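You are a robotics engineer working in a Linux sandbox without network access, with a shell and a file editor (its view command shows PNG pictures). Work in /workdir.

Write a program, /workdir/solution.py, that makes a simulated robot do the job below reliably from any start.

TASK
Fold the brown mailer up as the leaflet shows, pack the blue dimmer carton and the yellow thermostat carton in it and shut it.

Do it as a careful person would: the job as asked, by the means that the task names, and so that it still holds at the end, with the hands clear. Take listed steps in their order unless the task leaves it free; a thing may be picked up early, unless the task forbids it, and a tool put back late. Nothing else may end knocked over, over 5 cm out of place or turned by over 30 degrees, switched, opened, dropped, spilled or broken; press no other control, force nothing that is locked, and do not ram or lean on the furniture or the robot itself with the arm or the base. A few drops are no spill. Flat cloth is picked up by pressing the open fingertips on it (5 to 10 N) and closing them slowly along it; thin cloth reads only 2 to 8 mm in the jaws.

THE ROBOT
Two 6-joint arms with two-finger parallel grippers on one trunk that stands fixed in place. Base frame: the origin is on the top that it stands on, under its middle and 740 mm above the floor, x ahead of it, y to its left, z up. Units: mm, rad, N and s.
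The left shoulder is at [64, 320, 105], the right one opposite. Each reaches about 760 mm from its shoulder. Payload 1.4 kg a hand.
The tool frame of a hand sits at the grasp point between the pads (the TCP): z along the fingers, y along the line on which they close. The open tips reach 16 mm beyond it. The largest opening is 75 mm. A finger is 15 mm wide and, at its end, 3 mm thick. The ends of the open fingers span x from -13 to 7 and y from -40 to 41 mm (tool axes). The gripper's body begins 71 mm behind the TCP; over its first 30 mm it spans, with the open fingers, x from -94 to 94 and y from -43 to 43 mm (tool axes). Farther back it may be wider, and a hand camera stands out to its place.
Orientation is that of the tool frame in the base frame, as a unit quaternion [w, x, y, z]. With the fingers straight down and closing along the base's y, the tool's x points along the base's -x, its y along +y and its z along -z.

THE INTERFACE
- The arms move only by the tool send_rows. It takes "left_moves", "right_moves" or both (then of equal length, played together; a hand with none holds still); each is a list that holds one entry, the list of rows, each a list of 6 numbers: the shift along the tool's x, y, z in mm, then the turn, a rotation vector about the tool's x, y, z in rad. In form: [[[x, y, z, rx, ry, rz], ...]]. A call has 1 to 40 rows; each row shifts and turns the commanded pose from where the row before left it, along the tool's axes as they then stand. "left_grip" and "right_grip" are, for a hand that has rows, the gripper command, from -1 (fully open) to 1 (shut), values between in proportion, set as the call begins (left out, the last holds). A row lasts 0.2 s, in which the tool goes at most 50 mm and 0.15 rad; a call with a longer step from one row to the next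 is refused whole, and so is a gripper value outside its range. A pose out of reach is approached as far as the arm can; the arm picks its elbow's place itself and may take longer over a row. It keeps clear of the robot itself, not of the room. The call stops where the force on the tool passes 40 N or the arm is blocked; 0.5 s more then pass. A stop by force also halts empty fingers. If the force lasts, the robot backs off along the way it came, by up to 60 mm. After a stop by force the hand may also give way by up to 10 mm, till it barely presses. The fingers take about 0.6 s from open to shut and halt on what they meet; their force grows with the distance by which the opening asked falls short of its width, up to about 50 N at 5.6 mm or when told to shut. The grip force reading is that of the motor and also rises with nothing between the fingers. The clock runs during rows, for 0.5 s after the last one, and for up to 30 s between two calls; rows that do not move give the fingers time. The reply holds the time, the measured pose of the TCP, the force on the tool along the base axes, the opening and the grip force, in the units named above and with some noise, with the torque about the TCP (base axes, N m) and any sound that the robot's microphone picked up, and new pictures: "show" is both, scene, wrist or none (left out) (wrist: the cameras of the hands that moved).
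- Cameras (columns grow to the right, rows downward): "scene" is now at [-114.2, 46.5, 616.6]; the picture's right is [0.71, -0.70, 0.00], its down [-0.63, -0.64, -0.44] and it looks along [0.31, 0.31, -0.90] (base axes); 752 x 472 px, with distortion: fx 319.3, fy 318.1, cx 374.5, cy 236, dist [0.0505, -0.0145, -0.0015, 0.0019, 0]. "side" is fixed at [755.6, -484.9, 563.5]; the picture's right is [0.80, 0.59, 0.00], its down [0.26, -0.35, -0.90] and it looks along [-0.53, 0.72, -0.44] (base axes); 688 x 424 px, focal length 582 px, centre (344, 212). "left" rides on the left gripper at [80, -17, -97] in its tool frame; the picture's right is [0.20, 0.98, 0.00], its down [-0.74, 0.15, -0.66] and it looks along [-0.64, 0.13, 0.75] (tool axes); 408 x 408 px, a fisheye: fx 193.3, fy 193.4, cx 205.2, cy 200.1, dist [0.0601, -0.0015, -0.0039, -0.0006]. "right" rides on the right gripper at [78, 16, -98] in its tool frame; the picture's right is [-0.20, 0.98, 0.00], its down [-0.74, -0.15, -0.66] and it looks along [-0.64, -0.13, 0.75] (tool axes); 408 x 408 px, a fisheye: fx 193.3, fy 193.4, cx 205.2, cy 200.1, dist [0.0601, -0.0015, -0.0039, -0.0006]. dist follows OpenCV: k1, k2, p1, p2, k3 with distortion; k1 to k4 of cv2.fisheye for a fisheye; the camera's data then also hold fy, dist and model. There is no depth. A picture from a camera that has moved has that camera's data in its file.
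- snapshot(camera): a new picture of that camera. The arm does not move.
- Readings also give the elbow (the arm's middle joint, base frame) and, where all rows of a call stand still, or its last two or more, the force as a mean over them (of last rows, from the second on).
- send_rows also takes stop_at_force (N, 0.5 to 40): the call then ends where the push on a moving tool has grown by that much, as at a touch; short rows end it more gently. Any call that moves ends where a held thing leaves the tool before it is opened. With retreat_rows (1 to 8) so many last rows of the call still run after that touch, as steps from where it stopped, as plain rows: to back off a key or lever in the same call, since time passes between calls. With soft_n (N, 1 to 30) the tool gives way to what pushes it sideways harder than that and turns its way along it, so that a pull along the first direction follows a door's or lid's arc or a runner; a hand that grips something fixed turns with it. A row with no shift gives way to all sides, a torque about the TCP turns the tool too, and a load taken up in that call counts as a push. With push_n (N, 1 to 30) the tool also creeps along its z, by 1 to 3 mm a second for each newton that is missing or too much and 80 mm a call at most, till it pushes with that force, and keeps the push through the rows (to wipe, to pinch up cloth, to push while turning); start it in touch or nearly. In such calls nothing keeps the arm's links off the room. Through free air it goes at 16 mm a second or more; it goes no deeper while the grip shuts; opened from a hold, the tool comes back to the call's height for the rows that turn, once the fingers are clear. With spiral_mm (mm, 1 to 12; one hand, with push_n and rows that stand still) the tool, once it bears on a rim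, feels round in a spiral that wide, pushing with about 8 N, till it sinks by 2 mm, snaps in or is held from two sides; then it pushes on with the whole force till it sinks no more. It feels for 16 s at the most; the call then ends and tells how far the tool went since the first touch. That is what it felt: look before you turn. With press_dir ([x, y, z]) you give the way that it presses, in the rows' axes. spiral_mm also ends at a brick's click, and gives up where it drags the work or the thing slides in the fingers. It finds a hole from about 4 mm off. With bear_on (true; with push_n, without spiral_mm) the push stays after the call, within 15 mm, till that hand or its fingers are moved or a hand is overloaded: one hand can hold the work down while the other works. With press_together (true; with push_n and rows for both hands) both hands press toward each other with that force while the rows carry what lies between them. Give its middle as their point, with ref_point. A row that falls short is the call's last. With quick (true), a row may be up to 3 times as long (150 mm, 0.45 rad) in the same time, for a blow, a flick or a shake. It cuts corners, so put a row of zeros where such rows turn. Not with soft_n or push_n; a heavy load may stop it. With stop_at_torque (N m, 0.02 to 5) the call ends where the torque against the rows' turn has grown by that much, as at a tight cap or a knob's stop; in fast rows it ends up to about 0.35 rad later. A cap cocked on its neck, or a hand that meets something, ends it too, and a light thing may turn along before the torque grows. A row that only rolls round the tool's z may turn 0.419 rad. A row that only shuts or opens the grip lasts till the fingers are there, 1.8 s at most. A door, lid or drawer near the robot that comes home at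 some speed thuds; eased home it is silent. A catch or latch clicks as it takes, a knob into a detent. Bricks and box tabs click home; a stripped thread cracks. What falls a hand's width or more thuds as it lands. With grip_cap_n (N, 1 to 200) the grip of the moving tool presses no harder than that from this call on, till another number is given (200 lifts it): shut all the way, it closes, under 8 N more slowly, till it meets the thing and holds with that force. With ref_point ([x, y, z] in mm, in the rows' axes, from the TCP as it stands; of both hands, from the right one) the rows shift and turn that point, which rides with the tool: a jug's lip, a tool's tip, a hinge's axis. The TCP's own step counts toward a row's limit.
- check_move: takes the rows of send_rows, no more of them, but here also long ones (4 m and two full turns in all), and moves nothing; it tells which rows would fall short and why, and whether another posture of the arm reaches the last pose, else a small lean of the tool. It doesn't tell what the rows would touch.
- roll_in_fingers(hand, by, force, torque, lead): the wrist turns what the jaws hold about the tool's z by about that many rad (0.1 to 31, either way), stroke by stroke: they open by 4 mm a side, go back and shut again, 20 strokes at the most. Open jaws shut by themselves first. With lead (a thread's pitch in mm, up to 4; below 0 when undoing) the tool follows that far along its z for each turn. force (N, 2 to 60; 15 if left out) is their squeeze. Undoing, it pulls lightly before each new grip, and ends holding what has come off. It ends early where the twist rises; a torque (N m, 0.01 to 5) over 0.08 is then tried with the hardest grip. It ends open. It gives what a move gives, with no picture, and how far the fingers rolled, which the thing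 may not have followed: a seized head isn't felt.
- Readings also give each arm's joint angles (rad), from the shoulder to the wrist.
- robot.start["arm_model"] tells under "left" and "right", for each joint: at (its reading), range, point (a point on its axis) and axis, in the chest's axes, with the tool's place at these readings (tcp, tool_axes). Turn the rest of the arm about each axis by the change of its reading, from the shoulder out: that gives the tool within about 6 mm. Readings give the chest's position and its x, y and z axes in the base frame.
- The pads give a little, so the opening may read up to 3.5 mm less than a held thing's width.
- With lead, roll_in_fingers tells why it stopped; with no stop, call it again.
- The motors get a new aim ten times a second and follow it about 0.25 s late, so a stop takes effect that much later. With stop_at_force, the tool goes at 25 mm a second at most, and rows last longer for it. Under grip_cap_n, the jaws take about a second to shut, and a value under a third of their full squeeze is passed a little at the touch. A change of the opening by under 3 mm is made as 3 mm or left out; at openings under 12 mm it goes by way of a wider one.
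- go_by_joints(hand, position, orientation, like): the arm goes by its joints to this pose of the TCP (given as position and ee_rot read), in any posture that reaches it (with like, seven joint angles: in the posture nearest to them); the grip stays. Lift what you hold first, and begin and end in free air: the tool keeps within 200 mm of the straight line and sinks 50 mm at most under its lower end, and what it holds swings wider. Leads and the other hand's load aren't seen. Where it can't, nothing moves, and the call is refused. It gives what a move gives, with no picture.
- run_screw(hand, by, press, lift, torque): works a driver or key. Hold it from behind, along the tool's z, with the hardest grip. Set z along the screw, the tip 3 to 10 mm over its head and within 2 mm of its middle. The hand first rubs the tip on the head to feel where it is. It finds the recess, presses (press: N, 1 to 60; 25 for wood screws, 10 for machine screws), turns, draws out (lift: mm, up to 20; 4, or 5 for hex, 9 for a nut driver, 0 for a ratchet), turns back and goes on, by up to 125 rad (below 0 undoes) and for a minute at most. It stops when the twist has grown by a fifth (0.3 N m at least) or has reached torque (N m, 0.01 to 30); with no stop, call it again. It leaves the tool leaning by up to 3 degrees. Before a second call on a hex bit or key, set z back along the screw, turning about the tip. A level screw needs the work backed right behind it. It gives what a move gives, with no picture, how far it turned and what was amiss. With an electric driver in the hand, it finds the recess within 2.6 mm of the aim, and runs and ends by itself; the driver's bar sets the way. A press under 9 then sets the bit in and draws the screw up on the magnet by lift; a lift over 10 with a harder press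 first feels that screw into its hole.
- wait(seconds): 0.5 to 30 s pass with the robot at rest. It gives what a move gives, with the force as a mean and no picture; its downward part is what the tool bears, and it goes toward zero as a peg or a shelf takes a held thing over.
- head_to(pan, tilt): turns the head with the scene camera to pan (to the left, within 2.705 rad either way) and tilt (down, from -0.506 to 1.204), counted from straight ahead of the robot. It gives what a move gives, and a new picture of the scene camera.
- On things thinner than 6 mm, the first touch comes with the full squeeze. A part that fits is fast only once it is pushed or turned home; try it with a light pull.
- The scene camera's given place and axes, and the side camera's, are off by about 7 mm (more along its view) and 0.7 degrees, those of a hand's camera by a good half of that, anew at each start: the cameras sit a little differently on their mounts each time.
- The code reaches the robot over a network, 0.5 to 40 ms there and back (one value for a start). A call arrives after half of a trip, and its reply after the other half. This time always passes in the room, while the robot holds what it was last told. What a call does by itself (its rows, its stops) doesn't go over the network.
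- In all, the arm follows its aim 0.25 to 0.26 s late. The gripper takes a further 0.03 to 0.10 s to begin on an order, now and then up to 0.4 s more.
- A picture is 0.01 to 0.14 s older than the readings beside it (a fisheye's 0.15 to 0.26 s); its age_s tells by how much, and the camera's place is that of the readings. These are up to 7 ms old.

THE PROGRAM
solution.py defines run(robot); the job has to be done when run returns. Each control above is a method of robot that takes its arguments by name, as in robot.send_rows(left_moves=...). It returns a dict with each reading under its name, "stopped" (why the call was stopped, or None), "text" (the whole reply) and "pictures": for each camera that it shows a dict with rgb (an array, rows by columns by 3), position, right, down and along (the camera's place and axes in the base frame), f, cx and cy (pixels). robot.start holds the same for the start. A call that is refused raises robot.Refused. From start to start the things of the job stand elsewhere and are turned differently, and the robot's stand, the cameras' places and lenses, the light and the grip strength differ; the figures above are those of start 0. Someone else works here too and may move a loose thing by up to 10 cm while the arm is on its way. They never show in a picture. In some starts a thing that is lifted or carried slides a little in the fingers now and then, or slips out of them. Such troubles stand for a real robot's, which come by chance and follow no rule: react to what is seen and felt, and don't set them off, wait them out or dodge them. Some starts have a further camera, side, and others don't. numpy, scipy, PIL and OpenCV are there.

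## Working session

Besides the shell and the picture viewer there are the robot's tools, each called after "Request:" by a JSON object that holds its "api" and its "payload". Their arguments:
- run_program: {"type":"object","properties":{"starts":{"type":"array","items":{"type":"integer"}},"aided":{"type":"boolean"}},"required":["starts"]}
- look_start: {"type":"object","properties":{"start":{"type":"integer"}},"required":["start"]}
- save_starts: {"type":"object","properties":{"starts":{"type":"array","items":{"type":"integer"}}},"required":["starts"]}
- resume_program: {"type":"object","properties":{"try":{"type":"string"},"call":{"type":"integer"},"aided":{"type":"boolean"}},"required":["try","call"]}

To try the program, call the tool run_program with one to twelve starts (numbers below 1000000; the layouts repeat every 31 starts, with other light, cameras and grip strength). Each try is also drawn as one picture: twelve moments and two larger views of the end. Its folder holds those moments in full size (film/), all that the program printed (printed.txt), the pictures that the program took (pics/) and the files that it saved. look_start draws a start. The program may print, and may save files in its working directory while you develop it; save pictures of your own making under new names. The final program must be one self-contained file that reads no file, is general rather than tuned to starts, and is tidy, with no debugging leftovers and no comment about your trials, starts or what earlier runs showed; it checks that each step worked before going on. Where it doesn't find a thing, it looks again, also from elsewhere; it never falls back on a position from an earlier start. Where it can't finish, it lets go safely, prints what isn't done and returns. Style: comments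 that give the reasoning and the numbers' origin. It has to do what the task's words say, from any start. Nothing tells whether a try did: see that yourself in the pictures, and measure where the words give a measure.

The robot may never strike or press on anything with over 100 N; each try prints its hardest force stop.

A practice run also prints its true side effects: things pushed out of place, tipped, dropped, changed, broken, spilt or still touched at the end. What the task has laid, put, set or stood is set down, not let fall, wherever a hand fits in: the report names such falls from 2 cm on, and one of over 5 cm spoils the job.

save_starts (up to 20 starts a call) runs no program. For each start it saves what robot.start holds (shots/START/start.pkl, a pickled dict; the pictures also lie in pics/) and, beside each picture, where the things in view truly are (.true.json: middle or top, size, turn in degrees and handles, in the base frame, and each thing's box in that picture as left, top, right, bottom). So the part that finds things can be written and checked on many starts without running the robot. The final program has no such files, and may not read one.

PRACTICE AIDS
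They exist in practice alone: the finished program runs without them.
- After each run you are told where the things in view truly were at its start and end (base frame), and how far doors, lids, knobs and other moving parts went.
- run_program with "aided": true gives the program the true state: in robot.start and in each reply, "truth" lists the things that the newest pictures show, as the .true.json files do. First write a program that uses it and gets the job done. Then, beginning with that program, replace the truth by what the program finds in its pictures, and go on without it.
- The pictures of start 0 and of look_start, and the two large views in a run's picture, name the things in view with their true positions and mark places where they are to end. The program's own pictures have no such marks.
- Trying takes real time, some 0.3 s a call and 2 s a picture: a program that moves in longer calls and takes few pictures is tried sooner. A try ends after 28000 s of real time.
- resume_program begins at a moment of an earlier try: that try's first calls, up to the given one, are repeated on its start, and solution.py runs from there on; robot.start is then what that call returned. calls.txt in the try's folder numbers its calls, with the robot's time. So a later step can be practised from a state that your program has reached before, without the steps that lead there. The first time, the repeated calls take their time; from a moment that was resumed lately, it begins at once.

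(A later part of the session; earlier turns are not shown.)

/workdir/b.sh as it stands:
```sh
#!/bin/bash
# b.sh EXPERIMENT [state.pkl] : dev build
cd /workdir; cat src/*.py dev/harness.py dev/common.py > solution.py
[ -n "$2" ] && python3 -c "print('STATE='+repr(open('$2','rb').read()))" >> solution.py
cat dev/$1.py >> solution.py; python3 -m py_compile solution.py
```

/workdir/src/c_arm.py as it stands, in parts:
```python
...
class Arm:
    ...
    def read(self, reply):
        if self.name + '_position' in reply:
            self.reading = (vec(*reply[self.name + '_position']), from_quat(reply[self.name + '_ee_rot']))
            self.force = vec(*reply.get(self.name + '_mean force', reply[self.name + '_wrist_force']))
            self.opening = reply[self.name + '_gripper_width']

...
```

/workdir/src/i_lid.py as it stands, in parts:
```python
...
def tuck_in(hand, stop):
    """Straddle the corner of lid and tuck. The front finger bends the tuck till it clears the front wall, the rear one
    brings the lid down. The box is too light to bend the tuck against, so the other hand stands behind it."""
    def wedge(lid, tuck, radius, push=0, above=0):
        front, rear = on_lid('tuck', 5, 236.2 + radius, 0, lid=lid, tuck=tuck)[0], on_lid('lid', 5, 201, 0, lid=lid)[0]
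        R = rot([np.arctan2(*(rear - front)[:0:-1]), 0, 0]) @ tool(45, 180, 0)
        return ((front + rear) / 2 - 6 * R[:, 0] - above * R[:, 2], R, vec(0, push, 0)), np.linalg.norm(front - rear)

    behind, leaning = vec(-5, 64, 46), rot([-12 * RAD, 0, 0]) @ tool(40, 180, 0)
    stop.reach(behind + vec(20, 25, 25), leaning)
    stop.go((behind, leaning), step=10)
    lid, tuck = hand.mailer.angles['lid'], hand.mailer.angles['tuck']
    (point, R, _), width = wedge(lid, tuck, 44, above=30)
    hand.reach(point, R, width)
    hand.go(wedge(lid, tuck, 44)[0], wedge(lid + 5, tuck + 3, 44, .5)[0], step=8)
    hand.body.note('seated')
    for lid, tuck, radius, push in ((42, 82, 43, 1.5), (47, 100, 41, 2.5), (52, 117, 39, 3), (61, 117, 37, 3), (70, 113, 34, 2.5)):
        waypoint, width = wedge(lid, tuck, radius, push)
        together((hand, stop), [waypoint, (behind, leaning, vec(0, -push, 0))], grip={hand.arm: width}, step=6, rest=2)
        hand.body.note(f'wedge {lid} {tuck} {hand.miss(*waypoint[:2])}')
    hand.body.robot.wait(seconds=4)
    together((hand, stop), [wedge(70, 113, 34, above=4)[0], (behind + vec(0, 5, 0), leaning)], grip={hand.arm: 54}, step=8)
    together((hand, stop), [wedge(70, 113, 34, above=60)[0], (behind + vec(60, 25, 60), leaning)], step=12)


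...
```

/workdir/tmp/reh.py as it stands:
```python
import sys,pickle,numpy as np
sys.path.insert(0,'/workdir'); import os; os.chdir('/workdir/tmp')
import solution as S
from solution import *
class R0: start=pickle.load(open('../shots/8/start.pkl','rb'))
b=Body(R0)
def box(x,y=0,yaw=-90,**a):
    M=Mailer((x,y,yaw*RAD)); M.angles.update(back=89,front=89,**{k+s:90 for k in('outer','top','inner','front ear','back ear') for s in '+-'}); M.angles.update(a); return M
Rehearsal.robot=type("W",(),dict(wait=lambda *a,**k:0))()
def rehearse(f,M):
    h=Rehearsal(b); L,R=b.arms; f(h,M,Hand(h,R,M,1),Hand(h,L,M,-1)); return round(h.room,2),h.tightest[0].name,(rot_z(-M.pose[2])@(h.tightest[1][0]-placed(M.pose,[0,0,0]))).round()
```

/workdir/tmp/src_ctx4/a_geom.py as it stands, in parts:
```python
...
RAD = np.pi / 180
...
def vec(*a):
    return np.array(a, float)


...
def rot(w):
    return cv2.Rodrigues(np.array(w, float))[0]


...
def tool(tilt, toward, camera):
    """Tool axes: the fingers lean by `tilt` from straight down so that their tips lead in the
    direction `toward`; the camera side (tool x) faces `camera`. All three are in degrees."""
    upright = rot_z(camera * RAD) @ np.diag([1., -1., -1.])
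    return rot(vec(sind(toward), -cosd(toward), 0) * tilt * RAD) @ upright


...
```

```bash
cd /workdir; cat src/c_arm.py src/d_cal.py src/e_drag.py
```

```text
# ------------------------------------------------------------------ moving

class Arm:
    """One arm. A `pose` is (fingertip middle, tool axes) as they truly lie in the base frame."""

    def __init__(self, name, start):
        self.name, self.side = name, 1 if name == 'right' else -1
        self.shoulder = vec(60, -300 * self.side, 105)
        self.offset = np.zeros(9)              # true less read: six joint angles, the shoulder's place
        self.read(start)
        self.command = self.reading
        view = View(start['pictures'][name])
        p, R = self.reading
        self.given_mount = self.mount = (R.T @ view.R, R.T @ (view.t - p))

    def read(self, reply):
        if self.name + '_position' in reply:
            self.reading = (vec(*reply[self.name + '_position']), from_quat(reply[self.name + '_ee_rot']))
            self.force = vec(*reply.get(self.name + '_mean force', reply[self.name + '_wrist_force']))
            self.opening = reply[self.name + '_gripper_width']

    def joints(self, read=None):
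        return inverse(*(read or self.reading), self.shoulder)[0]

    def true_tcp(self, q, offset):
        return forward(q + offset[:6], self.shoulder + offset[6:])

    def pose_at(self, q):
        p, R = self.true_tcp(q, self.offset)
        return p + R @ TIP, R

    def pose(self):
        return self.pose_at(self.joints())

    def aim(self):
        return self.pose_at(self.joints(self.command))

    def solve(self, pose):
        """The joint readings that put the hand at a pose, and their room (rad) to the limits;
        200 mm between the hand and the robot's body count as one radian."""
        p, R = pose[0] - pose[1] @ TIP, pose[1]
        q, stretch = inverse(p, R, self.shoulder + self.offset[6:])
        q = q - self.offset[:6]
        return q, min(stretch, self.joint_room(q))

    def joint_room(self, q):
        return min((q - JOINT_LOW).min(), (JOINT_HIGH - q).min(), body_gap(q, self.shoulder) / 200)

    def balls(self, q=None, opening=None):
        q = self.joints() if q is None else q
        return arm_balls(q + self.offset[:6], self.shoulder + self.offset[6:], self.opening if opening is None else opening)

    def room(self, poses):
        return min(self.solve(pose)[1] for pose in poses)

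    def loaded(self, pose, force):
        """The pose to command so that the fingertips, at `pose`, press with `force` (N). The joints are
        springs; across the fingers the hand gives 5 mm for each newton, far too much to leave out."""
        q = self.solve(pose)[0]
        tip = self.pose_at(q)[0]
        torque = np.array([(self.pose_at(q + e)[0] - tip) @ force for e in np.eye(6) * 1e-4]) / 1e-4
        bend = torque / JOINT_STIFFNESS
        # An arm that stays much over 100 mm behind its command counts as blocked.
        return self.pose_at(q + bend * min(1, 85 / (np.linalg.norm(self.pose_at(q + bend)[0] - tip) + 1e-9)))

    def camera_at(self, q, offset):
        p, R = self.true_tcp(q, offset)
        return R @ self.mount[0], p + R @ self.mount[1]


def find_route(arm, first, last, opening, obstacles):
    """Joint angles that lead from first to last clear of the table and of the obstacles (balls), or None.
    The way keeps 20 mm from everything, but for its ends, which may lie nearer."""
    def clearance(q):
        balls = arm.balls(q, opening)
        return min(gap_between(balls, obstacles), (balls[:, 2] - balls[:, 3]).min() - 3), balls[0, :3]

    ends = [clearance(first), clearance(last)]

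    def free(a, b):
        steps = np.linspace(0, 1, int(abs(b - a).max() / .05) + 3)[1:]
        for u in steps[np.argsort(abs(steps - .5))]:
            q = a + (b - a) * u
            gap, tip = clearance(q)
            need = min(20, *(least - 3 + .25 * np.linalg.norm(tip - end) for least, end in ends))
            if gap < need or arm.joint_room(q) < 0 or q[2] < .4:          # under 0.4 the elbow is about to straighten
                return False
        return True

    # Two trees grow from the ends, at random and ever wider, till they meet.
    random, trees = np.random.default_rng(0), ([[first]], [[last]])
    if free(first, last):
        return [last]
    for k in range(400):
        own, other = trees[k % 2], trees[1 - k % 2]
        q = first + (last - first) * random.random() + random.normal(size=6) * min(.15 + k / 200, .7) * vec(1, 1, 1, 1, .6, .6)
        way = min(own, key=lambda way: abs(way[-1] - q).max())
        q = np.clip(way[-1] + (q - way[-1]) * min(1, .5 / abs(q - way[-1]).max()), JOINT_LOW + .05, JOINT_HIGH - .05)
        if free(way[-1], q):
            own.append(way + [q])
            for rest in sorted(other, key=lambda way: abs(way[-1] - q).max())[:2]:
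                if free(q, rest[-1]):
                    way = (own[-1] + rest[::-1])[::1 - k % 2 * 2]
                    short = [first]
                    while len(way) > 1:
                        way = way[next((i for i in range(len(way) - 1, 1, -1) if free(way[0], way[i])), 1):]
                        short.append(way[0])
                    return short[1:]
    return None


class Body:
    """Both arms and the cameras. `things` are what they have to keep clear of; each gives a cloud() of points."""

    def __init__(self, robot):
        self.robot, self.things, self.clicks = robot, [], 0
        self.left, self.right = self.arms = [Arm(name, robot.start) for name in ('left', 'right')]

    def take(self, reply):
        for arm in self.arms:
            arm.read(reply)
        self.clicks += (reply.get('heard') or '').count('click')
        return reply

    def other(self, arm):
        return self.left if arm is self.right else self.right

    def move(self, paths, step=25, rest=1, grip=None, **options):
        """Take each arm of `paths` straight through its poses, at `step` mm a row, then stand for `rest` rows."""
        paths = {arm: list(p) if isinstance(p, list) else [p] for arm, p in paths.items()}
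        legs = max(1, *map(len, paths.values()))
        paths = {arm: ([arm.aim()] + p + (p[-1:] or [arm.aim()]) * legs) for arm, p in paths.items()}
        track = {arm: [] for arm in paths}
        for k in range(legs):
            n = max(max(np.linalg.norm(p[k + 1][0] - p[k][0]) / step,
                        np.linalg.norm(rotvec(p[k][1].T @ p[k + 1][1])) / .11) for p in paths.values())
            for arm, p in paths.items():
                (a, A), (b, B) = p[k], p[k + 1]
                for u in np.linspace(0, 1, max(1, int(np.ceil(n))) + 1)[1:]:
                    q, room = arm.solve((a + (b - a) * u, A @ rot(rotvec(A.T @ B) * u)))
                    if room < .003:
                        raise Trouble(f'the {arm.name} hand cannot reach {b.round()}')
                    track[arm].append(q)
        self.send(track, rest, grip or {}, options)

    def travel(self, arm, pose, opening):
        """Take an arm through free air to a pose, round whatever is in the way. An opening of None keeps the grip."""
        q, (goal, room) = arm.joints(arm.command), arm.solve(pose)
        obstacles = np.vstack([self.other(arm).balls()] + [np.pad(thing.cloud(), ((0, 0), (0, 1))) for thing in self.things])
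        route = room > .003 and find_route(arm, q, goal, max(opening or 0, arm.opening), obstacles)
        if not route:
            raise Trouble(f'the {arm.name} hand has no way to {pose[0].round()}')
        track = []
        for corner in route:
            fine = q + (corner - q) * np.linspace(0, 1, 9)[:, None]
            ends = [forward(angles, arm.shoulder) for angles in fine]
            rows = 8 * max(max(np.linalg.norm(b - a) / 30, np.linalg.norm(rotvec(A.T @ B)) / .12)
                           for (a, A), (b, B) in zip(ends, ends[1:]))
            track += list(q + (corner - q) * np.linspace(0, 1, int(rows) + 2)[1:, None])
            q = corner
        self.send({arm: track}, 1, {} if opening is None else {arm: opening}, {})

    def send(self, track, rest, grip, options):
        for arm, width in grip.items():
            options[arm.name + '_grip'] = float(np.clip(1 - width / 37.5, -1, 1))
        track = {arm: [forward(q, arm.shoulder) for q in angles + angles[-1:] * rest] for arm, angles in track.items()}
        for first in range(0, len(next(iter(track.values()))), 40):
            for arm, poses in track.items():
                rows = []
                for p, R in poses[first:first + 40]:
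                    p0, R0 = arm.command
                    rows.append(np.r_[R0.T @ (p - p0), rotvec(R0.T @ R)].round(6).tolist())
                    arm.command = (p, R)
                options[arm.name + '_moves'] = [rows]
            reply = self.take(self.robot.send_rows(**options))
            if reply['stopped'] or 'out of reach' in reply['text']:
                for arm in self.arms if reply['stopped'] else track:      # a stop unloads both arms
                    arm.command = arm.reading
                raise Trouble(reply['stopped'] or 'a hand fell short of its way')

    def holds(self, arm, least=.8):
        """Shut jaws read 0 when they are empty, and 1.9 on one layer of card."""
        return arm.opening > least

    def where(self, arm, expected):
        return arm.pose()[0]

    def touch(self, poses):
        """Lower hands till they bear on what should lie right under them at `poses`, and correct the arms'
        heights by it: pictures fix the height only to 4 mm, more than the card is thick."""
        def lowered(by):
            return {arm: (p - by * UP, R) for arm, (p, R) in poses.items()}

        self.move(lowered(-8), step=12, rest=0)
        for depth in (10, 16):
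            self.move(lowered(depth), step=5, rest=2)
            # A free hand rests within 2 mm of its aim; 4.5 mm above it, it presses with about 5 N.
            landed = [arm for arm in poses if arm.pose()[0][2] - arm.aim()[0][2] > 4.5]
            if len(landed) == len(poses):
                break
        for arm in landed:
            arm.offset[8] -= arm.pose()[0][2] - poses[arm][0][2]
        return landed

    def hand_view(self, arm):
        """A new picture of a hand's camera, placed by the calibrated arm."""
        view = View(self.robot.snapshot(camera=arm.name)['pictures'][arm.name])
        view.R, view.t = arm.camera_at(arm.joints(), arm.offset)
        return view


# ------------------------------------------------------------------ calibration on the flat blank

AHEAD = vec(0, .46, 1.28, 1.40, 0, 0)     # joint angles: the hand points down, 340 mm ahead


class Survey:
    """Finds the arms' joint offsets and the head camera's true place from pictures of the flat
    blank: it is a large, flat target of known shape that every camera can see."""

    def __init__(self, body):
        self.body, self.poses, self.looks = body, [], []
        self.head_shift = np.zeros(6)

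    def add(self, view, arm=None, q=None):
        """Enter a picture of the blank at its newest place. Tells whether the outline was found."""
        given = (view.R, view.t) if arm is None else None
        if arm is None:
            view.move(self.head_shift)
        pose = self.poses[-1]
        info = fit_camera(view, pose)
        if info is None:
            return False
        # Edges are found to some 0.7 px; the joints' play lets a hand's camera wander by 1.2 mm more.
        spread = np.linalg.inv(info + np.eye(6) * 1e-4) * .5 + np.eye(6) * (1.5 if arm else .1)
        back = rot_z(-pose[2])
        self.looks.append((arm, q, given, len(self.poses) - 1, back @ view.R, back @ (view.t - placed(pose, [0, 0, 0])),
                           np.linalg.cholesky(np.linalg.inv(spread)).T))
        return True

    def solve(self):
        arms = self.body.arms

        def misfit(x):
            offsets, head, poses = x[:18].reshape(2, 9), x[18:24], x[24:].reshape(-1, 3)
            out = [head / [7, 7, 7, 2.5, 2.5, 2.5], ((poses - self.poses) / [50, 50, .2]).ravel()]
            for arm, offset in zip(arms, offsets):
                # The hand lies 2 to 6 degrees off its reading, yet straight ahead only some millimetres.
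                drift = arm.true_tcp(AHEAD, offset)[0] - forward(AHEAD, arm.shoulder)[0]
                out += [offset[:6] / RAD / [.6, .6, .6, 3.5, 3.5, 3.5], drift / 5]
            for arm, q, given, k, R, t, weight in self.looks:
                if arm:
                    A, a = arm.camera_at(q, offsets[arms.index(arm)])
                else:
                    A, a = rot(head[3:] / 200) @ given[0], given[1] + head[:3]
                miss = weight @ np.r_[a - placed(poses[k], t), rotvec(A @ (rot_z(poses[k, 2]) @ R).T) * 200]
                out.append(miss / (1 + miss @ miss / 25) ** .25)      # a wrong match counts for less
            return np.concatenate(out)

        x = np.r_[arms[0].offset, arms[1].offset, self.head_shift, np.ravel(self.poses)]
        x = least_squares(misfit, x, x_scale='jac', max_nfev=15).x
        arms[0].offset, arms[1].offset, self.head_shift = x[:9], x[9:18], x[18:24]
        self.poses = list(x[24:].reshape(-1, 3))

    def survey(self, arm, poses):
        """Picture the blank from several poses of one hand, whose fingers are open."""
        views = []
        for pose in poses:
            self.body.travel(arm, pose, 75)
            views.append((self.body.hand_view(arm), arm.joints()))
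        if arm.mount is arm.given_mount:
            arm.mount = fit_mount([view for view, _ in views], *arm.mount)
        found = 0
        for view, q in views:
            view.R, view.t = arm.camera_at(q, arm.offset)
            if sum(look[0] is arm for look in self.looks) < 2:
                aim_camera(view, self.poses[-1])
            if self.add(view, arm, q):
                found += 1
                self.solve()
        return found



# ------------------------------------------------------------------ sliding the blank

# Places on the blank (mailer axes) where a fingertip can bear without covering a crease.
PRESS_POINTS = [vec(s * x, y, 4) for x, y in ((0, -90), (65, -90), (0, 0), (60, 0), (125, 0), (190, 0), (65, 90), (0, 180),
                                              (55, 180), (0, 260)) for s in ((1, -1) if x else (1,))]
PIVOT = vec(0, 35, 0)                    # about the middle of the blank's area
TOP_FRICTION = .55                       # of card on the top, from the force that makes it slide


def between(a, b, u):
    """The blank's pose at the part `u` of a slide from a to b: it turns evenly about its middle."""
    yaw = a[2] + wrap(b[2] - a[2]) * u
    middle = placed(a, PIVOT) * (1 - u) + placed(b, PIVOT) * u
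    return np.r_[(middle - rot_z(yaw) @ PIVOT)[:2], yaw]


def bearing_pose(arm, point, turn):
    """Fingertips on a point, leaning the more the farther it is; the camera is `turn` from facing the shoulder."""
    out = point - arm.shoulder
    azimuth = np.arctan2(out[1], out[0]) / RAD
    return point, tool(np.clip((np.hypot(*out[:2]) - 250) / 5, 10, 45), azimuth, azimuth + 180 + arm.side * turn)


def plan_stroke(body, a, b, supported):
    """For each hand the poses in which it follows a point of the blank from a to b, or None if there are none."""
    options = []
    for arm in body.arms:
        options.append([])
        for point in PRESS_POINTS:
            way = [placed(between(a, b, u), point) for u in np.linspace(0, 1, 7)]
            if all(map(supported, way)):
                paths = [[bearing_pose(arm, p, turn) for p in way] for turn in (0, 45, 90)]
                rooms = [arm.room(path[::3] + [(p + 45 * UP, R) for p, R in path[::6]]) for path in paths]
                if max(rooms) > .06:
                    options[-1].append((min(max(rooms), .2), np.array(way), paths[np.argmax(rooms)]))
    # Far apart, the fingertips turn the blank without slipping; side by side, the arms do not cross.
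    pairs = [(min(l[0], r[0]) * 500 + min(np.linalg.norm(l[1][0] - r[1][0]), 300), l[2], r[2])
             for l in options[0] for r in options[1]
             if (l[1] - r[1])[:, 1].min() > 120 and np.linalg.norm(l[1][0] - r[1][0]) > 200]
    return dict(zip(body.arms, max(pairs, key=lambda pair: pair[0])[1:])) if pairs else None


def stroke(body, paths, press=7):
    """Bear on the blank with both shut hands and slide it along their paths."""
    for arm, path in paths.items():
        body.travel(arm, (path[0][0] + 45 * UP, path[0][1]), 0)
    body.touch({arm: path[0] for arm, path in paths.items()})
    pulled = {}
    for arm, path in paths.items():
        moves = np.gradient([p for p, _ in path], axis=0)
        pulls = moves / np.maximum(np.linalg.norm(moves, axis=1), 2)[:, None] * TOP_FRICTION
        pulled[arm] = [arm.loaded(pose, (pull - UP) * press) for pose, pull in zip(path, pulls)]
    body.move(pulled, step=18)
    # The sideways strain is let out first, or the fingers would flick the blank as they leave it.
    body.move({arm: [arm.pose(), (arm.pose()[0] + 45 * UP, path[-1][1])] for arm, path in paths.items()})
```

```bash
cd /workdir; cat src/f_fold.py src/g_side.py src/h_pack.py; cat dev/harness.py
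```

```text
# ------------------------------------------------------------------ folding

class Rehearsal:
    """Stands in for the Body, moves nothing, and notes the least room that a step leaves to the joints."""

    def __init__(self, body, enough=-9):
        self.arms, self.enough, self.room, self.tightest, self.balls, self.openings = body.arms, enough, 9, None, {}, {}

    def move(self, paths, grip=(), **_):
        self.openings.update(grip)
        for arm, poses in paths.items():
            for pose in poses if isinstance(poses, list) else [poses]:
                q, room = arm.solve(pose)
                self.balls[arm] = arm.balls(q, self.openings.get(arm) or 0)
                if len(self.balls) == 2:
                    room = min(room, (gap_between(*self.balls.values()) - 10) / 200)
                if room < self.room:
                    self.room, self.tightest = room, (arm, pose)
        if self.room < self.enough:
            raise Trouble('no room')

    def travel(self, arm, pose, opening):
        self.move({arm: pose}, {arm: opening})

    def touch(self, poses):
        self.move(poses)
        return list(poses)

    def holds(self, arm, least=0):
        return True

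    def where(self, arm, expected):
        return expected


class Hand:
    """One hand at the mailer. Steps are written in mailer axes; side = -1 mirrors them in X.
    A waypoint is (point, attitude) or (point, attitude, force). The point is that of the trailing fingertip.
    An attitude is (tilt, toward, camera, pitch): the first three as for tool(), and by the pitch the
    fingertips swing away from the camera's side. Where toward is None, or the attitude is given as the tool's axes,
    the point lies midway between the fingertips."""

    def __init__(self, body, arm, mailer, side):
        self.body, self.arm, self.mailer, self.side, self.opening = body, arm, mailer, side, 0

    def axes(self):
        return rot_z(self.mailer.pose[2]) @ np.diag([self.side, 1, 1])

    def pose(self, point, attitude, force=None):
        R = attitude
        if isinstance(attitude, tuple):
            tilt, toward, camera, pitch = attitude
            R = tool(tilt, toward or 0, camera) @ rot([0, -pitch * RAD, 0])
            if toward is not None:
                point = point + R[:, 1] * np.sign(R[:2, 1] @ (cosd(toward), sind(toward))) * self.opening / 2
        pose = placed(self.mailer.pose, [0, 0, 0]) + self.axes() @ point, self.axes() @ R * (1, self.side, 1)
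        return pose if force is None else self.arm.loaded(pose, self.axes() @ force)

    def miss(self, point, attitude):
        """From a waypoint to where the fingertips are, in mailer axes."""
        expected = self.pose(point, attitude)[0]
        return self.axes().T @ (self.body.where(self.arm, expected) - expected)

    def go(self, *waypoints, opening=None, **options):
        if opening is not None:
            self.opening, options['grip'] = opening, {self.arm: opening}
        self.body.move({self.arm: [self.pose(*w) for w in waypoints]}, **options)

    def follow(self, *waypoints, **options):
        """Go through waypoints one at a time, and make up at each for what the fingertips fell short by at the last:
        the creases' forces are known only roughly, and the arm is soft."""
        lag = np.zeros(3)
        for point, attitude, *force in waypoints:
            self.go((point + lag, attitude, *force), **options)
            lag -= .8 * self.miss(point, attitude)
            lag *= min(1, 30 / (np.linalg.norm(lag) + 1e-9))
            self.body.note(f'follow {point} lag {lag}')
        return lag

    def reach(self, point, attitude, opening=0):
        self.opening = opening or 0
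        self.body.travel(self.arm, self.pose(point, attitude), opening)

    def touch(self, point, attitude):
        self.body.touch({self.arm: self.pose(point, attitude)})

    def bear(self, point, attitude, force):
        """Set the fingertips on the card from right above and press on it."""
        self.go((point + 8 * UP, attitude), step=15, rest=0)
        self.go((point, attitude), (point, attitude, force), step=7)

    def grip(self, point, attitude, what):
        self.go((point, attitude), opening=0, rest=3)
        if not self.body.holds(self.arm):
            raise Trouble(f'the fingers missed the {what}')


class Crease:
    """A crease that lies on the table, by one of its points and the way in which its panel lies when flat."""

    def __init__(self, point, away):
        self.point, self.away = vec(*point, MID), vec(*away, 0)

    def ray(self, angle):
        return self.away * cosd(angle) + UP * sind(angle)

    def at(self, angle, radius, outside=0):
        """A point of the panel when it is folded to `angle`, or a point so far off its outer side."""
        return self.point + self.ray(angle) * radius - self.ray(angle + 90) * outside

    def push(self, angle, radius, attitude, force=0, down=0):
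        """The waypoint of a fingertip that pushes the panel to `angle`."""
        return self.at(angle, radius, 3), attitude, self.ray(angle + 90) * force - down * UP


def prise(hand, crease, length, attitude, angle, push, lift):
    """Lift a flap that lies flat by its bare edge, far enough to leave it standing a little open. No fingertip
    fits under the card, so it is pushed against the edge, thrice as hard as it has to lift, and holds by friction."""
    def edge(a, push, lift, inward=0):
        return crease.at(a, length + 2 - inward, .5), attitude, crease.ray(a + 90) * lift - crease.ray(a) * push

    before = crease.at(0, length + 14, .5)
    for _ in range(4):
        hand.touch(before, attitude)
        # It slides up to the edge while it bears on the table, so that it meets the edge at its very foot.
        hand.go((before, attitude, -4 * UP), edge(0, 4, -4, 8), edge(0, push, -4), step=8)
        hand.go(*(edge(a, push, lift) for a in np.linspace(0, angle, 4)[1:]), step=14)
        # Had it slipped off, the push would have carried the hand some 4 mm a newton past the edge.
        point = edge(angle, 0, 0)[0]
        held = np.linalg.norm(point + hand.miss(point, attitude) - crease.point) > length - 2 * push
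        hand.body.note(f'lifted {held}')
        back = [edge(angle - 8, 0, 0)] if held else [(edge(min(angle + 15, 42), 0, 0)[0], attitude)]
        hand.go(*back, (edge(angle - 8, 0, 0, -20)[0], attitude), (before + 8 * crease.away + 25 * UP, attitude), step=20)
        if held:
            return
    raise Trouble('a flap could not be lifted by its edge')


def take_edge(hand, crease, length, attitude, depth, what):
    """Grip a panel whose edge stands a little off the table. The hand cannot lie flatter than 36 degrees,
    so one finger goes under the edge and lifts the panel that far first."""
    hand.go((crease.at(0, length + 24) + 28 * UP, attitude), (crease.at(0, length + 16) + 9 * UP, attitude),
            (crease.at(0, length - 16) + 9 * UP, attitude), step=10, rest=0, opening=50)
    hand.go(*((crease.at(a, length - 25), attitude) for a in (12, 24, 36)), (crease.at(36, length - depth), attitude), step=16)
    hand.body.note('under')
    hand.grip(crease.at(38, length - depth), attitude, what)


def press_over(wall, toward, pitch, tilts):
    """Waypoints that press a wall on to 160 degrees, from where it springs back to upright. From 140 degrees on its
    ears bear on the side flaps, so that takes 30 N; the push is kept so steep that the mailer does not slide."""
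    return [wall.push(a, 50, (tilt, toward, 0, pitch), force, down)
            for tilt, (a, force, down) in zip(tilts, ((135, 5, 4), (148, 12, 5), (160, 26, 4)))]


def raise_back_wall(body, mailer, side):
    """Stand the back wall up, and leave the front wall a little open."""
    front, back = (Hand(body, arm, mailer, side) for arm in body.arms[::side])
    floor, front_wall, back_wall = Crease((-52, 59), (0, -1)), Crease((-52, -59), (0, -1)), Crease((-15, 59), (0, 1))

    # The back wall's crease is broken first, by lifting the floor. A crease is weaker once it has been bent;
    # lifted from the lid's end, the lid's own crease would give and the wall would never rise.
    on_wall, steep, upright = vec(-20, 92, 4), (15, -90, 0, 8), (4, 90, 0, 3)
    back.reach(on_wall + 45 * UP, steep)
    front.reach(floor.at(0, 210) + 45 * UP, upright)
    back.bear(on_wall, steep, vec(0, -5, -26))
    prise(front, floor, 180.3, upright, 39, 11, 3)

    # That leaves the front wall's edge in the air. Gripped and brought down again, it holds the mailer.
    def gripped(angle):
        return front_wall.at(angle, 30), (90 - angle, 90, 0, 8)

    take_edge(front, floor, 180.3, gripped(38)[1], 32, 'front wall')
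    front.go(*((floor.at(a, 118) + front_wall.ray(40) * 30, gripped(40)[1]) for a in (25, 12, 0)), (*gripped(40), -5 * UP), step=12)
    back.go((on_wall, steep), (on_wall + 60 * UP, steep), (vec(0, 220, 95), (25, -90, 0, 15)), (vec(0, 310, 85), (40, -90, 0, 20)))
    front.go((*gripped(55), vec(0, 8, -20)), step=10)
    body.note('held')

    # The back wall has no free edge: swung up by the tuck, it leaves room under the lid to push the wall itself.
    chain, low = Crease((10, 59), (0, 1)), (52, -90, 0, 14)

    def swung(angle, radius):
        return chain.at(angle, radius), (min(90 - angle, 54), -90, 0, min(14 + angle / 2, 30))

    take_edge(back, chain, 232.5, low, 45, 'tuck')
    back.go(*(swung(a, 187) for a in (50, 65, 80, 95, 80, 65, 50)), step=22, rest=0)
    back.go(swung(48, 186), opening=40, rest=2)
    back.go(swung(46, 255), (vec(10, 290, 110), (48, -90, 0, 25)))
    back.go((vec(0, 250, 40), low), (vec(-15, 130, 22), low), (vec(-15, 90, 42), low), back_wall.push(88, 52, low),
            back_wall.push(105, 52, low, 4), opening=0, step=15)
    body.note('pushed')
    front.go((*gripped(35), vec(0, 10, -16)), step=10)                 # ducks under the lid
    back.go(back_wall.push(120, 51, (44, -90, 0, 14), 4, 2), *press_over(back_wall, -90, 14, (36, 30, 24)), step=7, rest=2)
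    body.note('pressed')
    back.go(*(back_wall.push(a, 50, (tilt, -90, 0, 14)) for a, tilt in ((140, 34), (120, 44), (100, 52))),
            (vec(-15, 110, 45), low), (vec(0, 215, 50), low), step=15)
    front.go(gripped(35), step=12, rest=0)
    front.go((front_wall.at(24, 34, 2), gripped(38)[1]), opening=40, rest=1)
    front.go((front_wall.at(28, 85), gripped(38)[1]), (vec(-30, -190, 55), (40, 90, 0, 8)))
    mailer.angles.update(back=82, front=24)


def raise_front_wall(body, mailer, side):
    """Push the front wall over, from under its raised edge. The holder stands on the floor, before the lid."""
    hand, holder = (Hand(body, arm, mailer, side) for arm in body.arms[::side])
    wall, low = Crease((-52, -59), (0, -1)), (46, 90, 0, 4)
    on_floor, steep = vec(70, 8, 4), (10, 180, 0, 10)
    hand.reach(wall.at(0, 95) + 35 * UP, low)
    holder.reach(on_floor + vec(10, 0, 70), steep)
    holder.bear(on_floor, steep, vec(0, -3, -25))
    body.note('held')
    hand.go((wall.at(0, 76) + 11 * UP, low), (wall.at(0, 51) + 11 * UP, low), step=10, rest=0)
    hand.follow(*(wall.push(a, 50, low, force) for a, force in ((40, 3), (60, 5), (80, 5), (100, 5), (120, 5), (137, 6))), step=8)
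    hand.go(wall.push(146, 50, (41, 90, 0, 4), 15), wall.push(150, 50, (41, 90, 0, 4), 26), step=8, rest=2)
    body.note('pressed')
    hand.go(*(wall.push(a, 50, low) for a in (140, 120, 95)), (wall.at(50, 70), low), (wall.at(40, 120), (35, 90, 0, 8)), step=15)
    holder.go((on_floor, steep), (on_floor + vec(10, 0, 70), steep))
    mailer.angles['front'] = 82


def carry(body, mailer, side, goal):
    """Take the mailer by its standing front wall and slide it to the goal pose."""
    hand = Hand(body, body.arms[::side][1], mailer, side)
    wall, angle = Crease((45, -59), (0, -1)), mailer.angles['front']
    attitude = (90 - angle, 90, 0, 15)
    hand.reach(wall.at(angle, 90, 25), attitude, 50)
    hand.go((wall.at(angle, 35, 25), attitude), step=15, rest=0)
    hand.grip(wall.at(angle, 35), attitude, 'front wall')
    body.note('gripped')
    start, path = mailer.pose, []
    for u in np.linspace(0, 1, 7)[1:]:
        mailer.pose = start + np.r_[(goal - start)[:2], wrap(goal[2] - start[2])] * u
        path.append(hand.pose(wall.at(angle, 35) + 2 * UP, attitude))
    body.move({hand.arm: path}, step=15)
    body.note('turned')
    hand.go((wall.at(angle, 34, 20), attitude), opening=40, rest=2)
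    hand.go((wall.at(angle, 90, 20), attitude))


# ------------------------------------------------------------------ the double side walls

ON_FLOOR, LEANING = vec(-25, -10, 4), (20, 0, -90, 15)          # where the holder stands while a side is made
ASTRIDE = (0, None, -90, 15)                                    # a finger on either side of a side wall


def fold_ears(hand):
    """Sweep both ears of one side round past square, so far that they stay within reach of the outer wall."""
    def swept(end, angle, attitude):
        # Half way up and near the free end: lower, the fingertip wedges under the ear; higher, it tips the wall.
        ray, ahead = vec(cosd(angle), -end * sind(angle), 0), vec(-sind(angle), -end * cosd(angle), 0)
        return vec(90, end * 65, 35) + 44 * ray - 5 * ahead, attitude, 2.5 * ahead * (angle > -20)

    front = [swept(-1, a, (tilt, toward, -90, 0)) for a, tilt, toward in (
        (-40, 48, 125), (0, 48, 125), (35, 50, 140), (70, 50, 165), (105, 48, 180), (130, 47, 178), (150, 47, 178))]
    hand.reach(front[0][0] + vec(15, -15, 50), front[0][1])
    hand.go(*front, step=10)
    hand.go(front[-3][:2], (vec(125, -10, 50), front[3][1]), (vec(175, 30, 60), (50, 180, -90, 0)), step=18, rest=0)
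    back = [swept(1, a, attitude) for a, attitude in (
        (-40, (50, 180, -90, 0)), (0, (50, 180, -90, 0)), (35, (50, 178, -92, 0)), (70, (48, 160, -105, 0)), (105, (46, 140, -115, 0)),
        (130, (44, 125, -115, 0)), (150, (44, 118, -115, 0)))]
    hand.go((vec(175, 95, 42), back[0][1]), step=18, rest=0)
    hand.go(*back, step=10)
    hand.go(back[-3][:2], (vec(125, 5, 55), back[3][1]), (vec(180, 0, 70), (35, 180, -90, 5)), step=18)
    hand.mailer.angles.update({ear + '+-'[hand.side < 0]: 72 for ear in ('front ear', 'back ear')})


def right_walls(hand):
    """Push the front and back walls upright again: a crease sticks anywhere within 10 degrees of its rest."""
    low, ahead = (50, 180, -90, 0), (40, 130, -90, 0)
    hand.go((vec(175, 40, 110), low), (vec(165, 135, 105), low), (vec(112, 135, 105), low), step=25, rest=0)
    hand.go((vec(112, 62, 108), low), step=12)
    hand.body.note('back')
    hand.go((vec(112, 110, 105), low), (vec(170, 110, 105), low), (vec(160, -70, 105), ahead), (vec(85, -110, 60), ahead),
            (vec(75, -100, 48), ahead), step=25, rest=0)
    hand.go((vec(75, -60, 50), ahead, vec(0, 2, 0)), step=10)
    hand.body.note('front')
    hand.go((vec(80, -95, 52), ahead), (vec(150, -100, 85), ahead), (vec(215, -70, 90), (35, 180, -90, 5)), step=25, rest=0)


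def crease_side(hand):
    """Lift the side flap, take it by the inner wall and bend that up against the outer one."""
    outer, inner, upright = Crease((93.3, -12), (1, 0)), Crease((161, -12), (1, 0)), (4, 180, -90, 3)

    def gripped(lift, angle):
        return outer.at(lift, 67) + outer.ray(angle) * 31, (90 - angle, 180, -90, 8)

    hand.go((inner.at(0, 85) + 45 * UP, upright))
    prise(hand, inner, 62, upright, 52, 11, 3)
    hand.body.note('prised')
    take_edge(hand, inner, 62, gripped(0, 38)[1], 31, 'inner wall')
    for lift, angle, thrust in ((12, 55, 6), (25, 75, 15), (38, 95, 15), (48, 110, 12), (30, 112, 0), (10, 112, 0)):
        hand.go((*gripped(lift, angle), -outer.ray(lift) * thrust), step=10)
        hand.body.note(f'twisted {lift} {angle}')
    point, attitude = gripped(22, 76)
    hand.go((point, attitude), step=12, rest=0)
    hand.go((point + vec(20, 0, 0), attitude), opening=45, rest=2)
    hand.go((point + vec(40, 0, 45), attitude))
    hand.body.note('released')


def draw_walls(holder):
    """Hold both long walls upright with one hand. They rest 10 degrees open, and then the ears' corners stand too
    high for the side wall to close over them. Both far ears fit in one grip, and stroked down they pull the walls in."""
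    across = (0, None, -90, 27)
    holder.go((vec(-98, 4, 90), across), opening=44, rest=0)
    lag = holder.follow((vec(-98, 4, 50), across), (vec(-96, 4, 20), across), step=15)
    holder.body.note('round ears')
    holder.go((vec(-91, 4, 20) + lag, across), opening=0, rest=6, grip_cap_n=6)
    holder.body.note('gripped', 'left')
    for z in (14, 8, 2, -4):
        holder.go((vec(-91, 4, z) + lag, across), step=3, rest=2)
        holder.body.note('drawn')
        if getattr(holder.body.robot, 'T', {}).get('back wall', {}).get('now', 0) > 85: break
    holder.go((vec(-91, 4, z - 6) + lag, across), opening=0, rest=4, grip_cap_n=200)


def roll_side(hand):
    """Push the outer wall up; then one finger keeps it there, and the other rolls the inner wall down over the ears."""
    outer, low = Crease((93.3, -15), (1, 0)), (50, 180, -90, 8)
    hand.go((outer.at(0, 125) + 50 * UP, low), opening=0, rest=0)
    hand.go((outer.at(0, 90) + 14 * UP, low), (outer.at(0, 76) + 9 * UP, low), (outer.at(0, 56) + 9 * UP, low), step=10, rest=0)
    hand.go(*(outer.push(a, 55, low, 4) for a in (35, 55, 72)), (vec(116, -15, 70), low), (vec(106, -15, 84), low), step=10)
    hand.body.note('up')
    # The jaws open with the leading finger on the inner wall, which yields; on the outer wall it would stick. That finger
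    # stays within 20 mm of the wall's top at first: there the first of the two creases bears much the greater moment.
    for opening, x, z, tilt, push, down in ((34, 130, 58, 45, 1, 0), (34, 105, 57, 45, 5, 3), (34, 96, 50, 45, 4, 8), (30, 96, 46, 33, 3, 9),
                                            (30, 96, 42, 22, 3, 8), (48, 95, 38, 14, 3, 2), (36, 95, 26, 8, 3, 2), (24, 96, 16, 3, 0, 0)):
        hand.go((vec(x, -15, z), (tilt, 180, -90, 15), vec(-push, 0, -down)), opening=opening, step=8, rest=2)
        hand.body.note(f'rolled {opening} {z}')
    # A hard pinch brings the tabs over their slots, but jams the inner wall; a light one, stroked down, draws them in.
    clicks = hand.body.clicks
    hand.go((vec(90, -15, 21), ASTRIDE), opening=0, rest=5)
    hand.go((vec(90, -15, 21), ASTRIDE), opening=0, rest=3, grip_cap_n=7)
    hand.go((vec(90, -15, -2), ASTRIDE), step=3, rest=2)
    hand.body.note('stroked')
    hand.go((vec(90, -15, 12), ASTRIDE), opening=30, rest=2, grip_cap_n=200)
    hand.go((vec(90, -15, 85), ASTRIDE), rest=0)
    hand.go((vec(90, -15, 75), ASTRIDE), opening=0, rest=2)
    hand.go((vec(90, -15, 66), ASTRIDE), (vec(90, -15, 66), ASTRIDE, -18 * UP), step=5, rest=2)
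    hand.go((vec(90, -15, 90), ASTRIDE))
    hand.body.note('pressed')
    return hand.body.clicks > clicks


# ------------------------------------------------------------------ packing

class Carton:
    """A carton: its size (across, along, high), its pose with Y along it, and the height that it lies at."""

    def __init__(self, name, size, berth):
        self.name, self.size, self.berth, self.pose, self.foot = name, vec(*size), berth, None, 0

    def cloud(self):
        box = np.mgrid[-.5:.5:4j, -.5:.5:5j, 0:1:2j].reshape(3, -1).T
        return placed(self.pose, box * self.size + self.foot * UP)


CARRYING = (0, None, -90, 25)            # pitched, so that the hand's plate clears the standing lid


def pack(body, mailer, carton, arm):
    """Take a carton across its width and set it on the mailer's floor."""
    hand, width = Hand(body, arm, carton, 1), carton.size[0]
    low = vec(0, 0, carton.foot + 3)
    hand.reach(low + 50 * UP, CARRYING, 75)
    hand.go((low + 12 * UP, CARRYING), step=15, rest=0)
    hand.touch(low, CARRYING)
    hand.go((low + 2 * UP, CARRYING), rest=1)
    hand.go((low + 2 * UP, CARRYING), opening=0, rest=6, grip_cap_n=25)
    body.note('gripped')
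    hand.go((low + 45 * UP, CARRYING), step=15)
    body.things.remove(carton)
    hand, down = Hand(body, arm, mailer, 1), vec(carton.berth, 4, 8)
    hand.reach(down + vec(0, -8, 88), CARRYING, None)
    hand.follow((down + vec(0, -3, 80), CARRYING), (down + 15 * UP, CARRYING), step=15)
    hand.go((down - 5 * UP, CARRYING), step=5, rest=2)
    body.note('set')
    hand.go((down - 2 * UP, CARRYING), opening=width + 9, rest=4, grip_cap_n=200)
    hand.go((down + vec(0, -8, 88), CARRYING), step=18)
    body.note('packed')

# ================================================================== DEV HARNESS
import pickle, time, traceback
np.set_printoptions(precision=1, suppress=True, linewidth=220)
_OUT = open('out.txt', 'w')
def P(*a): print(*a, file=_OUT, flush=True)
class Spy:
    def __init__(s, robot):
        s._r = robot; s.start = robot.start; s.Refused = robot.Refused; s.T = {}; s.log = []; s.n = 0; s.t = 0; s.body = None; s.tag = ''
        s.note('start', {}, robot.start)
    def note(s, name, k, r):
        s.t = r.get('t', s.t)
        if r.get('truth'):
            s.T = {t['name'].replace('brown mailer ', ''): t for t in r['truth']}
            if 'brown mailer' in s.T: s.M = s.T['brown mailer']
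        cm = {a.name: (a.command, a.offset.copy(), a.mount) for a in s.body.arms} if s.body else None
        s.log.append(dict(n=s.n, name=name, tag=s.tag, args={a: b for a, b in k.items() if 'moves' not in a}, reply=dict(r), cmd=cm))
        if r.get('stopped') or 'out of reach' in r.get('text', ''):
            P(f'  !! call {s.n} {s.tag}:', (r.get('stopped') or [l for l in r['text'].split('\n') if 'reach' in l][0])[:260])
        for l in r.get('text', '').split('\n'):
            if any(w in l for w in ('sound', 'click', 'heard', 'thud')): P(f'  ~~ call {s.n} {s.tag}:', l[:160])
    def __getattr__(s, name):
        def f(**k):
            r = getattr(s._r, name)(**k); s.n += 1; s.note(name, k, r); return r
        return f
    def pose(s): return vec(*s.M['centre'][:2], s.M['yaw'] * RAD)
    def ang(s, n): return s.T[n]['now'] if n in s.T else float('nan')
    def hinges(s):
        sh = lambda n: ''.join(w[0] for w in n.split())
        return ' '.join(f"{sh(n)}={v['now']:.0f}" for n, v in sorted(s.T.items()) if abs(v.get('now', 0)) > 1.5)
    def rep(s, tag, *arms):
        t = f'{s.n} {tag}:'
        if hasattr(s, 'M'):
            m = s.pose(); Rm = rot_z(m[2]); c = vec(m[0], m[1], 0)
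            for a in arms:
                p = a.pose()[0]
                t += f" {a.name[0]} {Rm.T @ (p - c)} e{Rm.T @ (p - a.aim()[0])} F{Rm.T @ a.force} w{a.opening:.0f}"
            t += f" | M{s.M['centre'][:2]} {s.M['yaw']} t{s.M['tilt']} " + s.hinges()
        P(t)
def main(f):
    def run(robot):
        spy = Spy(robot); t0 = time.process_time()
        try: f(spy)
        except Exception as e: P('EXC', ' < '.join(f'{f.name}:{f.lineno}' for f in traceback.extract_tb(e.__traceback__)[:0:-1]), repr(e)[:200])
        P(f'calls {spy.n} t {spy.t} cpu {time.process_time() - t0:.0f}')
        pickle.dump(spy.log, open('log.pkl', 'wb'))
    return run
```

```bash
cd /workdir; cat > tmp/t1.py <<'E'
from reh import *
import re
src=open('../src/i_lid.py').read()
for x,lean,back in ((-5,40,12),(10,40,12),(20,45,12),(10,50,12),(20,50,12),(10,50,22),(20,50,22),(30,50,22),(20,40,25),(20,30,30)):
    s=src.replace("vec(-5, 64, 46), rot([-12 * RAD, 0, 0]) @ tool(40, 180, 0)",f"vec({x}, 64, 46), rot([-{back} * RAD, 0, 0]) @ tool({lean}, 180, 0)")
    exec(s,S.__dict__)
    print(x,lean,back,[rehearse(lambda h,M,A,B:S.tuck_in(A,B),box(x0,lid=34,tuck=62)) for x0 in (290,)])
E
cd tmp; python3 t1.py; cat ../runs/077_start8/out.txt | tail -8 | cut -c1-250
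```

```text
-5 40 12 [(np.float64(-0.09), 'right', array([  1., -12., 149.]))]
10 40 12 [(np.float64(-0.03), 'right', array([  1., -12., 149.]))]
20 45 12 [(np.float64(0.06), 'right', array([  1., -12., 149.]))]
10 50 12 [(np.float64(0.07), 'right', array([  1., -12., 149.]))]
20 50 12 [(np.float64(0.11), 'right', array([  1., -12., 149.]))]
10 50 22 [(np.float64(0.1), 'right', array([  1., -12., 149.]))]
20 50 22 [(np.float64(0.14), 'right', array([  1., -12., 149.]))]
30 50 22 [(np.float64(0.18), 'right', array([  1., -12., 149.]))]
20 40 25 [(np.float64(0.03), 'left', array([-80.,  89., 106.]))]
20 30 30 [(np.float64(-0.27), 'left', array([-80.,  89., 106.]))]
527 wedge 53 117 [  0.6  -5.1 -14.9]: r [  0.5 -47.4  96.6] e[-7.2  0.6 -2.1] F[-3.   3.5  3. ] w39 | M[326.0, 2.0] -90.0 t0 bw=91 fw=90 liw=95 llw=101 low=90 lwt=84 l=70 riw=89 rlw=103 row=90 rwt=90 tf=74
530 wedge 61 117 [  0.3  -3.2 -13.8]: r [  0.1 -52.3  85.9] e[-7.8  2.5  0.2] F[-2.2  1.5  2.5] w39 | M[327.0, 2.0] -90.0 t0 bw=91 fw=90 liw=95 llw=101 low=90 lwt=84 l=76 rlw=103 row=90 rwt=90 tf=74
533 wedge 70 113 [  0.4  -0.7 -12.4]: r [ -0.  -55.3  73.4] e[-7.8  4.7  2.2] F[-2.2  2.   2.9] w39 | M[327.0, 2.0] -90.0 t0 bw=91 fw=90 liw=95 llw=101 low=90 lwt=84 l=82 rlw=103 row=90 rwt=90 tf=72
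537 free: r [ 28.5 -79.9 115.7] e[-4.8  3.6 -4.1] F[-0.7  1.1 -0.6] w54 | M[328.0, -3.0] -88.0 t0 bw=91 fw=90 liw=95 llw=101 low=90 lwt=84 l=51 rlw=103 row=90 rwt=90 tf=64
STATE 538
541 end: r [ 28.5 -79.9 115.7] e[-4.8  3.6 -4.1] F[-0.7  1.1 -0.6] w54 | M[328.0, -3.0] -88.0 t0 bw=91 fw=90 liw=95 llw=101 low=90 lwt=84 l=51 rlw=103 row=90 rwt=90 tf=64
STATE 542
calls 542 t 762.9 cpu 1
```

```bash
cd /workdir; sed -i "s/vec(-5, 64, 46), rot(\[-12 \* RAD, 0, 0\]) @ tool(40, 180, 0)/vec(15, 64, 46), rot([-20 * RAD, 0, 0]) @ tool(50, 180, 0)/" src/i_lid.py; ./b.sh x8 runs/077_start8/state514.pkl; N=3 python3 tmp/dry.py 8 298 -7 -91; grep -v "^[0-9]" tmp/out.txt | tail -5
```

```text
STATE 551
calls 551 t 0.0 cpu 0

STATE 541
STATE 551
calls 551 t 0.0 cpu 0
```

Request:
{"api": "resume_program", "payload": {"try": "077_start8", "call": 514, "aided": true}}

```text
start 8: the program ran to its end; ended at 789 s after 39 calls; force stops 0; side effects: none; picture: runs/078_start8/film.png
truly, at the start (base frame, mm): brown mailer middle [219.0, 135.0, 2.0], turned 94.0 degrees; blue dimmer carton middle [252.0, 468.0, 19.0], turned 48.0 degrees; brown mailer inside top [215.0, 135.0, 3.0], turned 94.0 degrees; yellow thermostat carton middle [185.0, 528.0, 17.0], turned 48.0 degrees; order board middle [220.0, 497.0, 4.0], turned 48.0 degrees; brown mailer left inner wall middle [233.0, -59.0, 2.0], turned to 0.0 degrees (shut 90.0, open 0.0); brown mailer left wall top middle [230.0, -25.0, 2.0], turned to 0.0 degrees (shut 90.0, open 0.0); brown mailer left front ear middle [316.0, 25.0, 2.0], turned to -0.0 degrees (shut 90.0, open 0.0); brown mailer left outer wall middle [228.0, 10.0, 2.0], turned to -0.0 degrees (shut 90.0, open 0.0); brown mailer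 right inner wall middle [205.0, 328.0, 2.0], turned to 0.0 degrees (shut 90.0, open 0.0); brown mailer right wall top middle [207.0, 294.0, 2.0], turned to 0.0 degrees (shut 90.0, open 0.0); brown mailer left back ear middle [138.0, 12.0, 2.0], turned to 0.0 degrees (shut 90.0, open 0.0); brown mailer right back ear middle [122.0, 244.0, 2.0], turned to 0.0 degrees (shut 90.0, open 0.0); brown mailer right outer wall middle [210.0, 259.0, 2.0], turned to -0.0 degrees (shut 90.0, open 0.0)
truly, at the end (base frame, mm): blue dimmer carton middle [255.0, 470.0, 19.0], turned 47.0 degrees; brown mailer lid middle [305.0, 0.0, 62.0], turned to 91.1 degrees (shut 90.0, open 0.0); brown mailer left wall top middle [310.0, 91.0, 65.0], turned to 84.5 degrees (shut 90.0, open 0.0); brown mailer tuck flap middle [248.0, 4.0, 32.0], turned to 88.5 degrees (shut 90.0, open 0.0); brown mailer front wall middle [245.0, 4.0, 33.0], turned to 89.2 degrees (shut 90.0, open 0.0); brown mailer right wall top middle [299.0, -90.0, 65.0], turned to 90.2 degrees (shut 90.0, open 0.0); brown mailer left lid wing middle [310.0, 78.0, 39.0], turned to 100.8 degrees (shut 90.0, open 0.0); brown mailer right lid wing middle [300.0, -76.0, 39.0], turned to 103.0 degrees (shut 90.0, open 0.0); brown mailer left inner wall middle [310.0, 87.0, 34.0], turned to 94.8 degrees (shut 90.0, open 0.0); brown mailer left outer wall middle [310.0, 94.0, 33.0], turned to 89.6 degrees (shut 90.0, open 0.0); brown mailer back wall middle [363.0, -3.0, 33.0], turned to 91.2 degrees (shut 90.0, open 0.0); brown mailer right inner wall middle [299.0, -86.0, 34.0], turned to 89.2 degrees (shut 90.0, open 0.0); brown mailer right outer wall middle [299.0, -93.0, 33.0], turned to 89.6 degrees (shut 90.0, open 0.0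)
truly, parts that move: brown mailer left inner wall turns from 90 (shut) to 0 (open) degrees: 0 at the start, 0 to 94.8 on the way, 94.8 at the end; brown mailer left wall top turns from 90 (shut) to 0 (open) degrees: 0 at the start, 0 to 84.8 on the way, 84.5 at the end; brown mailer left front ear turns from 90 (shut) to 0 (open) degrees: -0 at the start, -0 to -0 on the way, -0 at the end; brown mailer left outer wall turns from 90 (shut) to 0 (open) degrees: -0 at the start, -0 to 89.6 on the way, 89.6 at the end; brown mailer right inner wall turns from 90 (shut) to 0 (open) degrees: 0 at the start, 0 to 89.2 on the way, 89.2 at the end; brown mailer right wall top turns from 90 (shut) to 0 (open) degrees: 0 at the start, 0 to 90.5 on the way, 90.2 at the end; brown mailer left back ear turns from 90 (shut) to 0 (open) degrees: 0 at the start, 0 to 0 on the way, 0 at the end; brown mailer right back ear turns from 90 (shut) to 0 (open) degrees: 0 at the start, 0 to 0 on the way, 0 at the end
```

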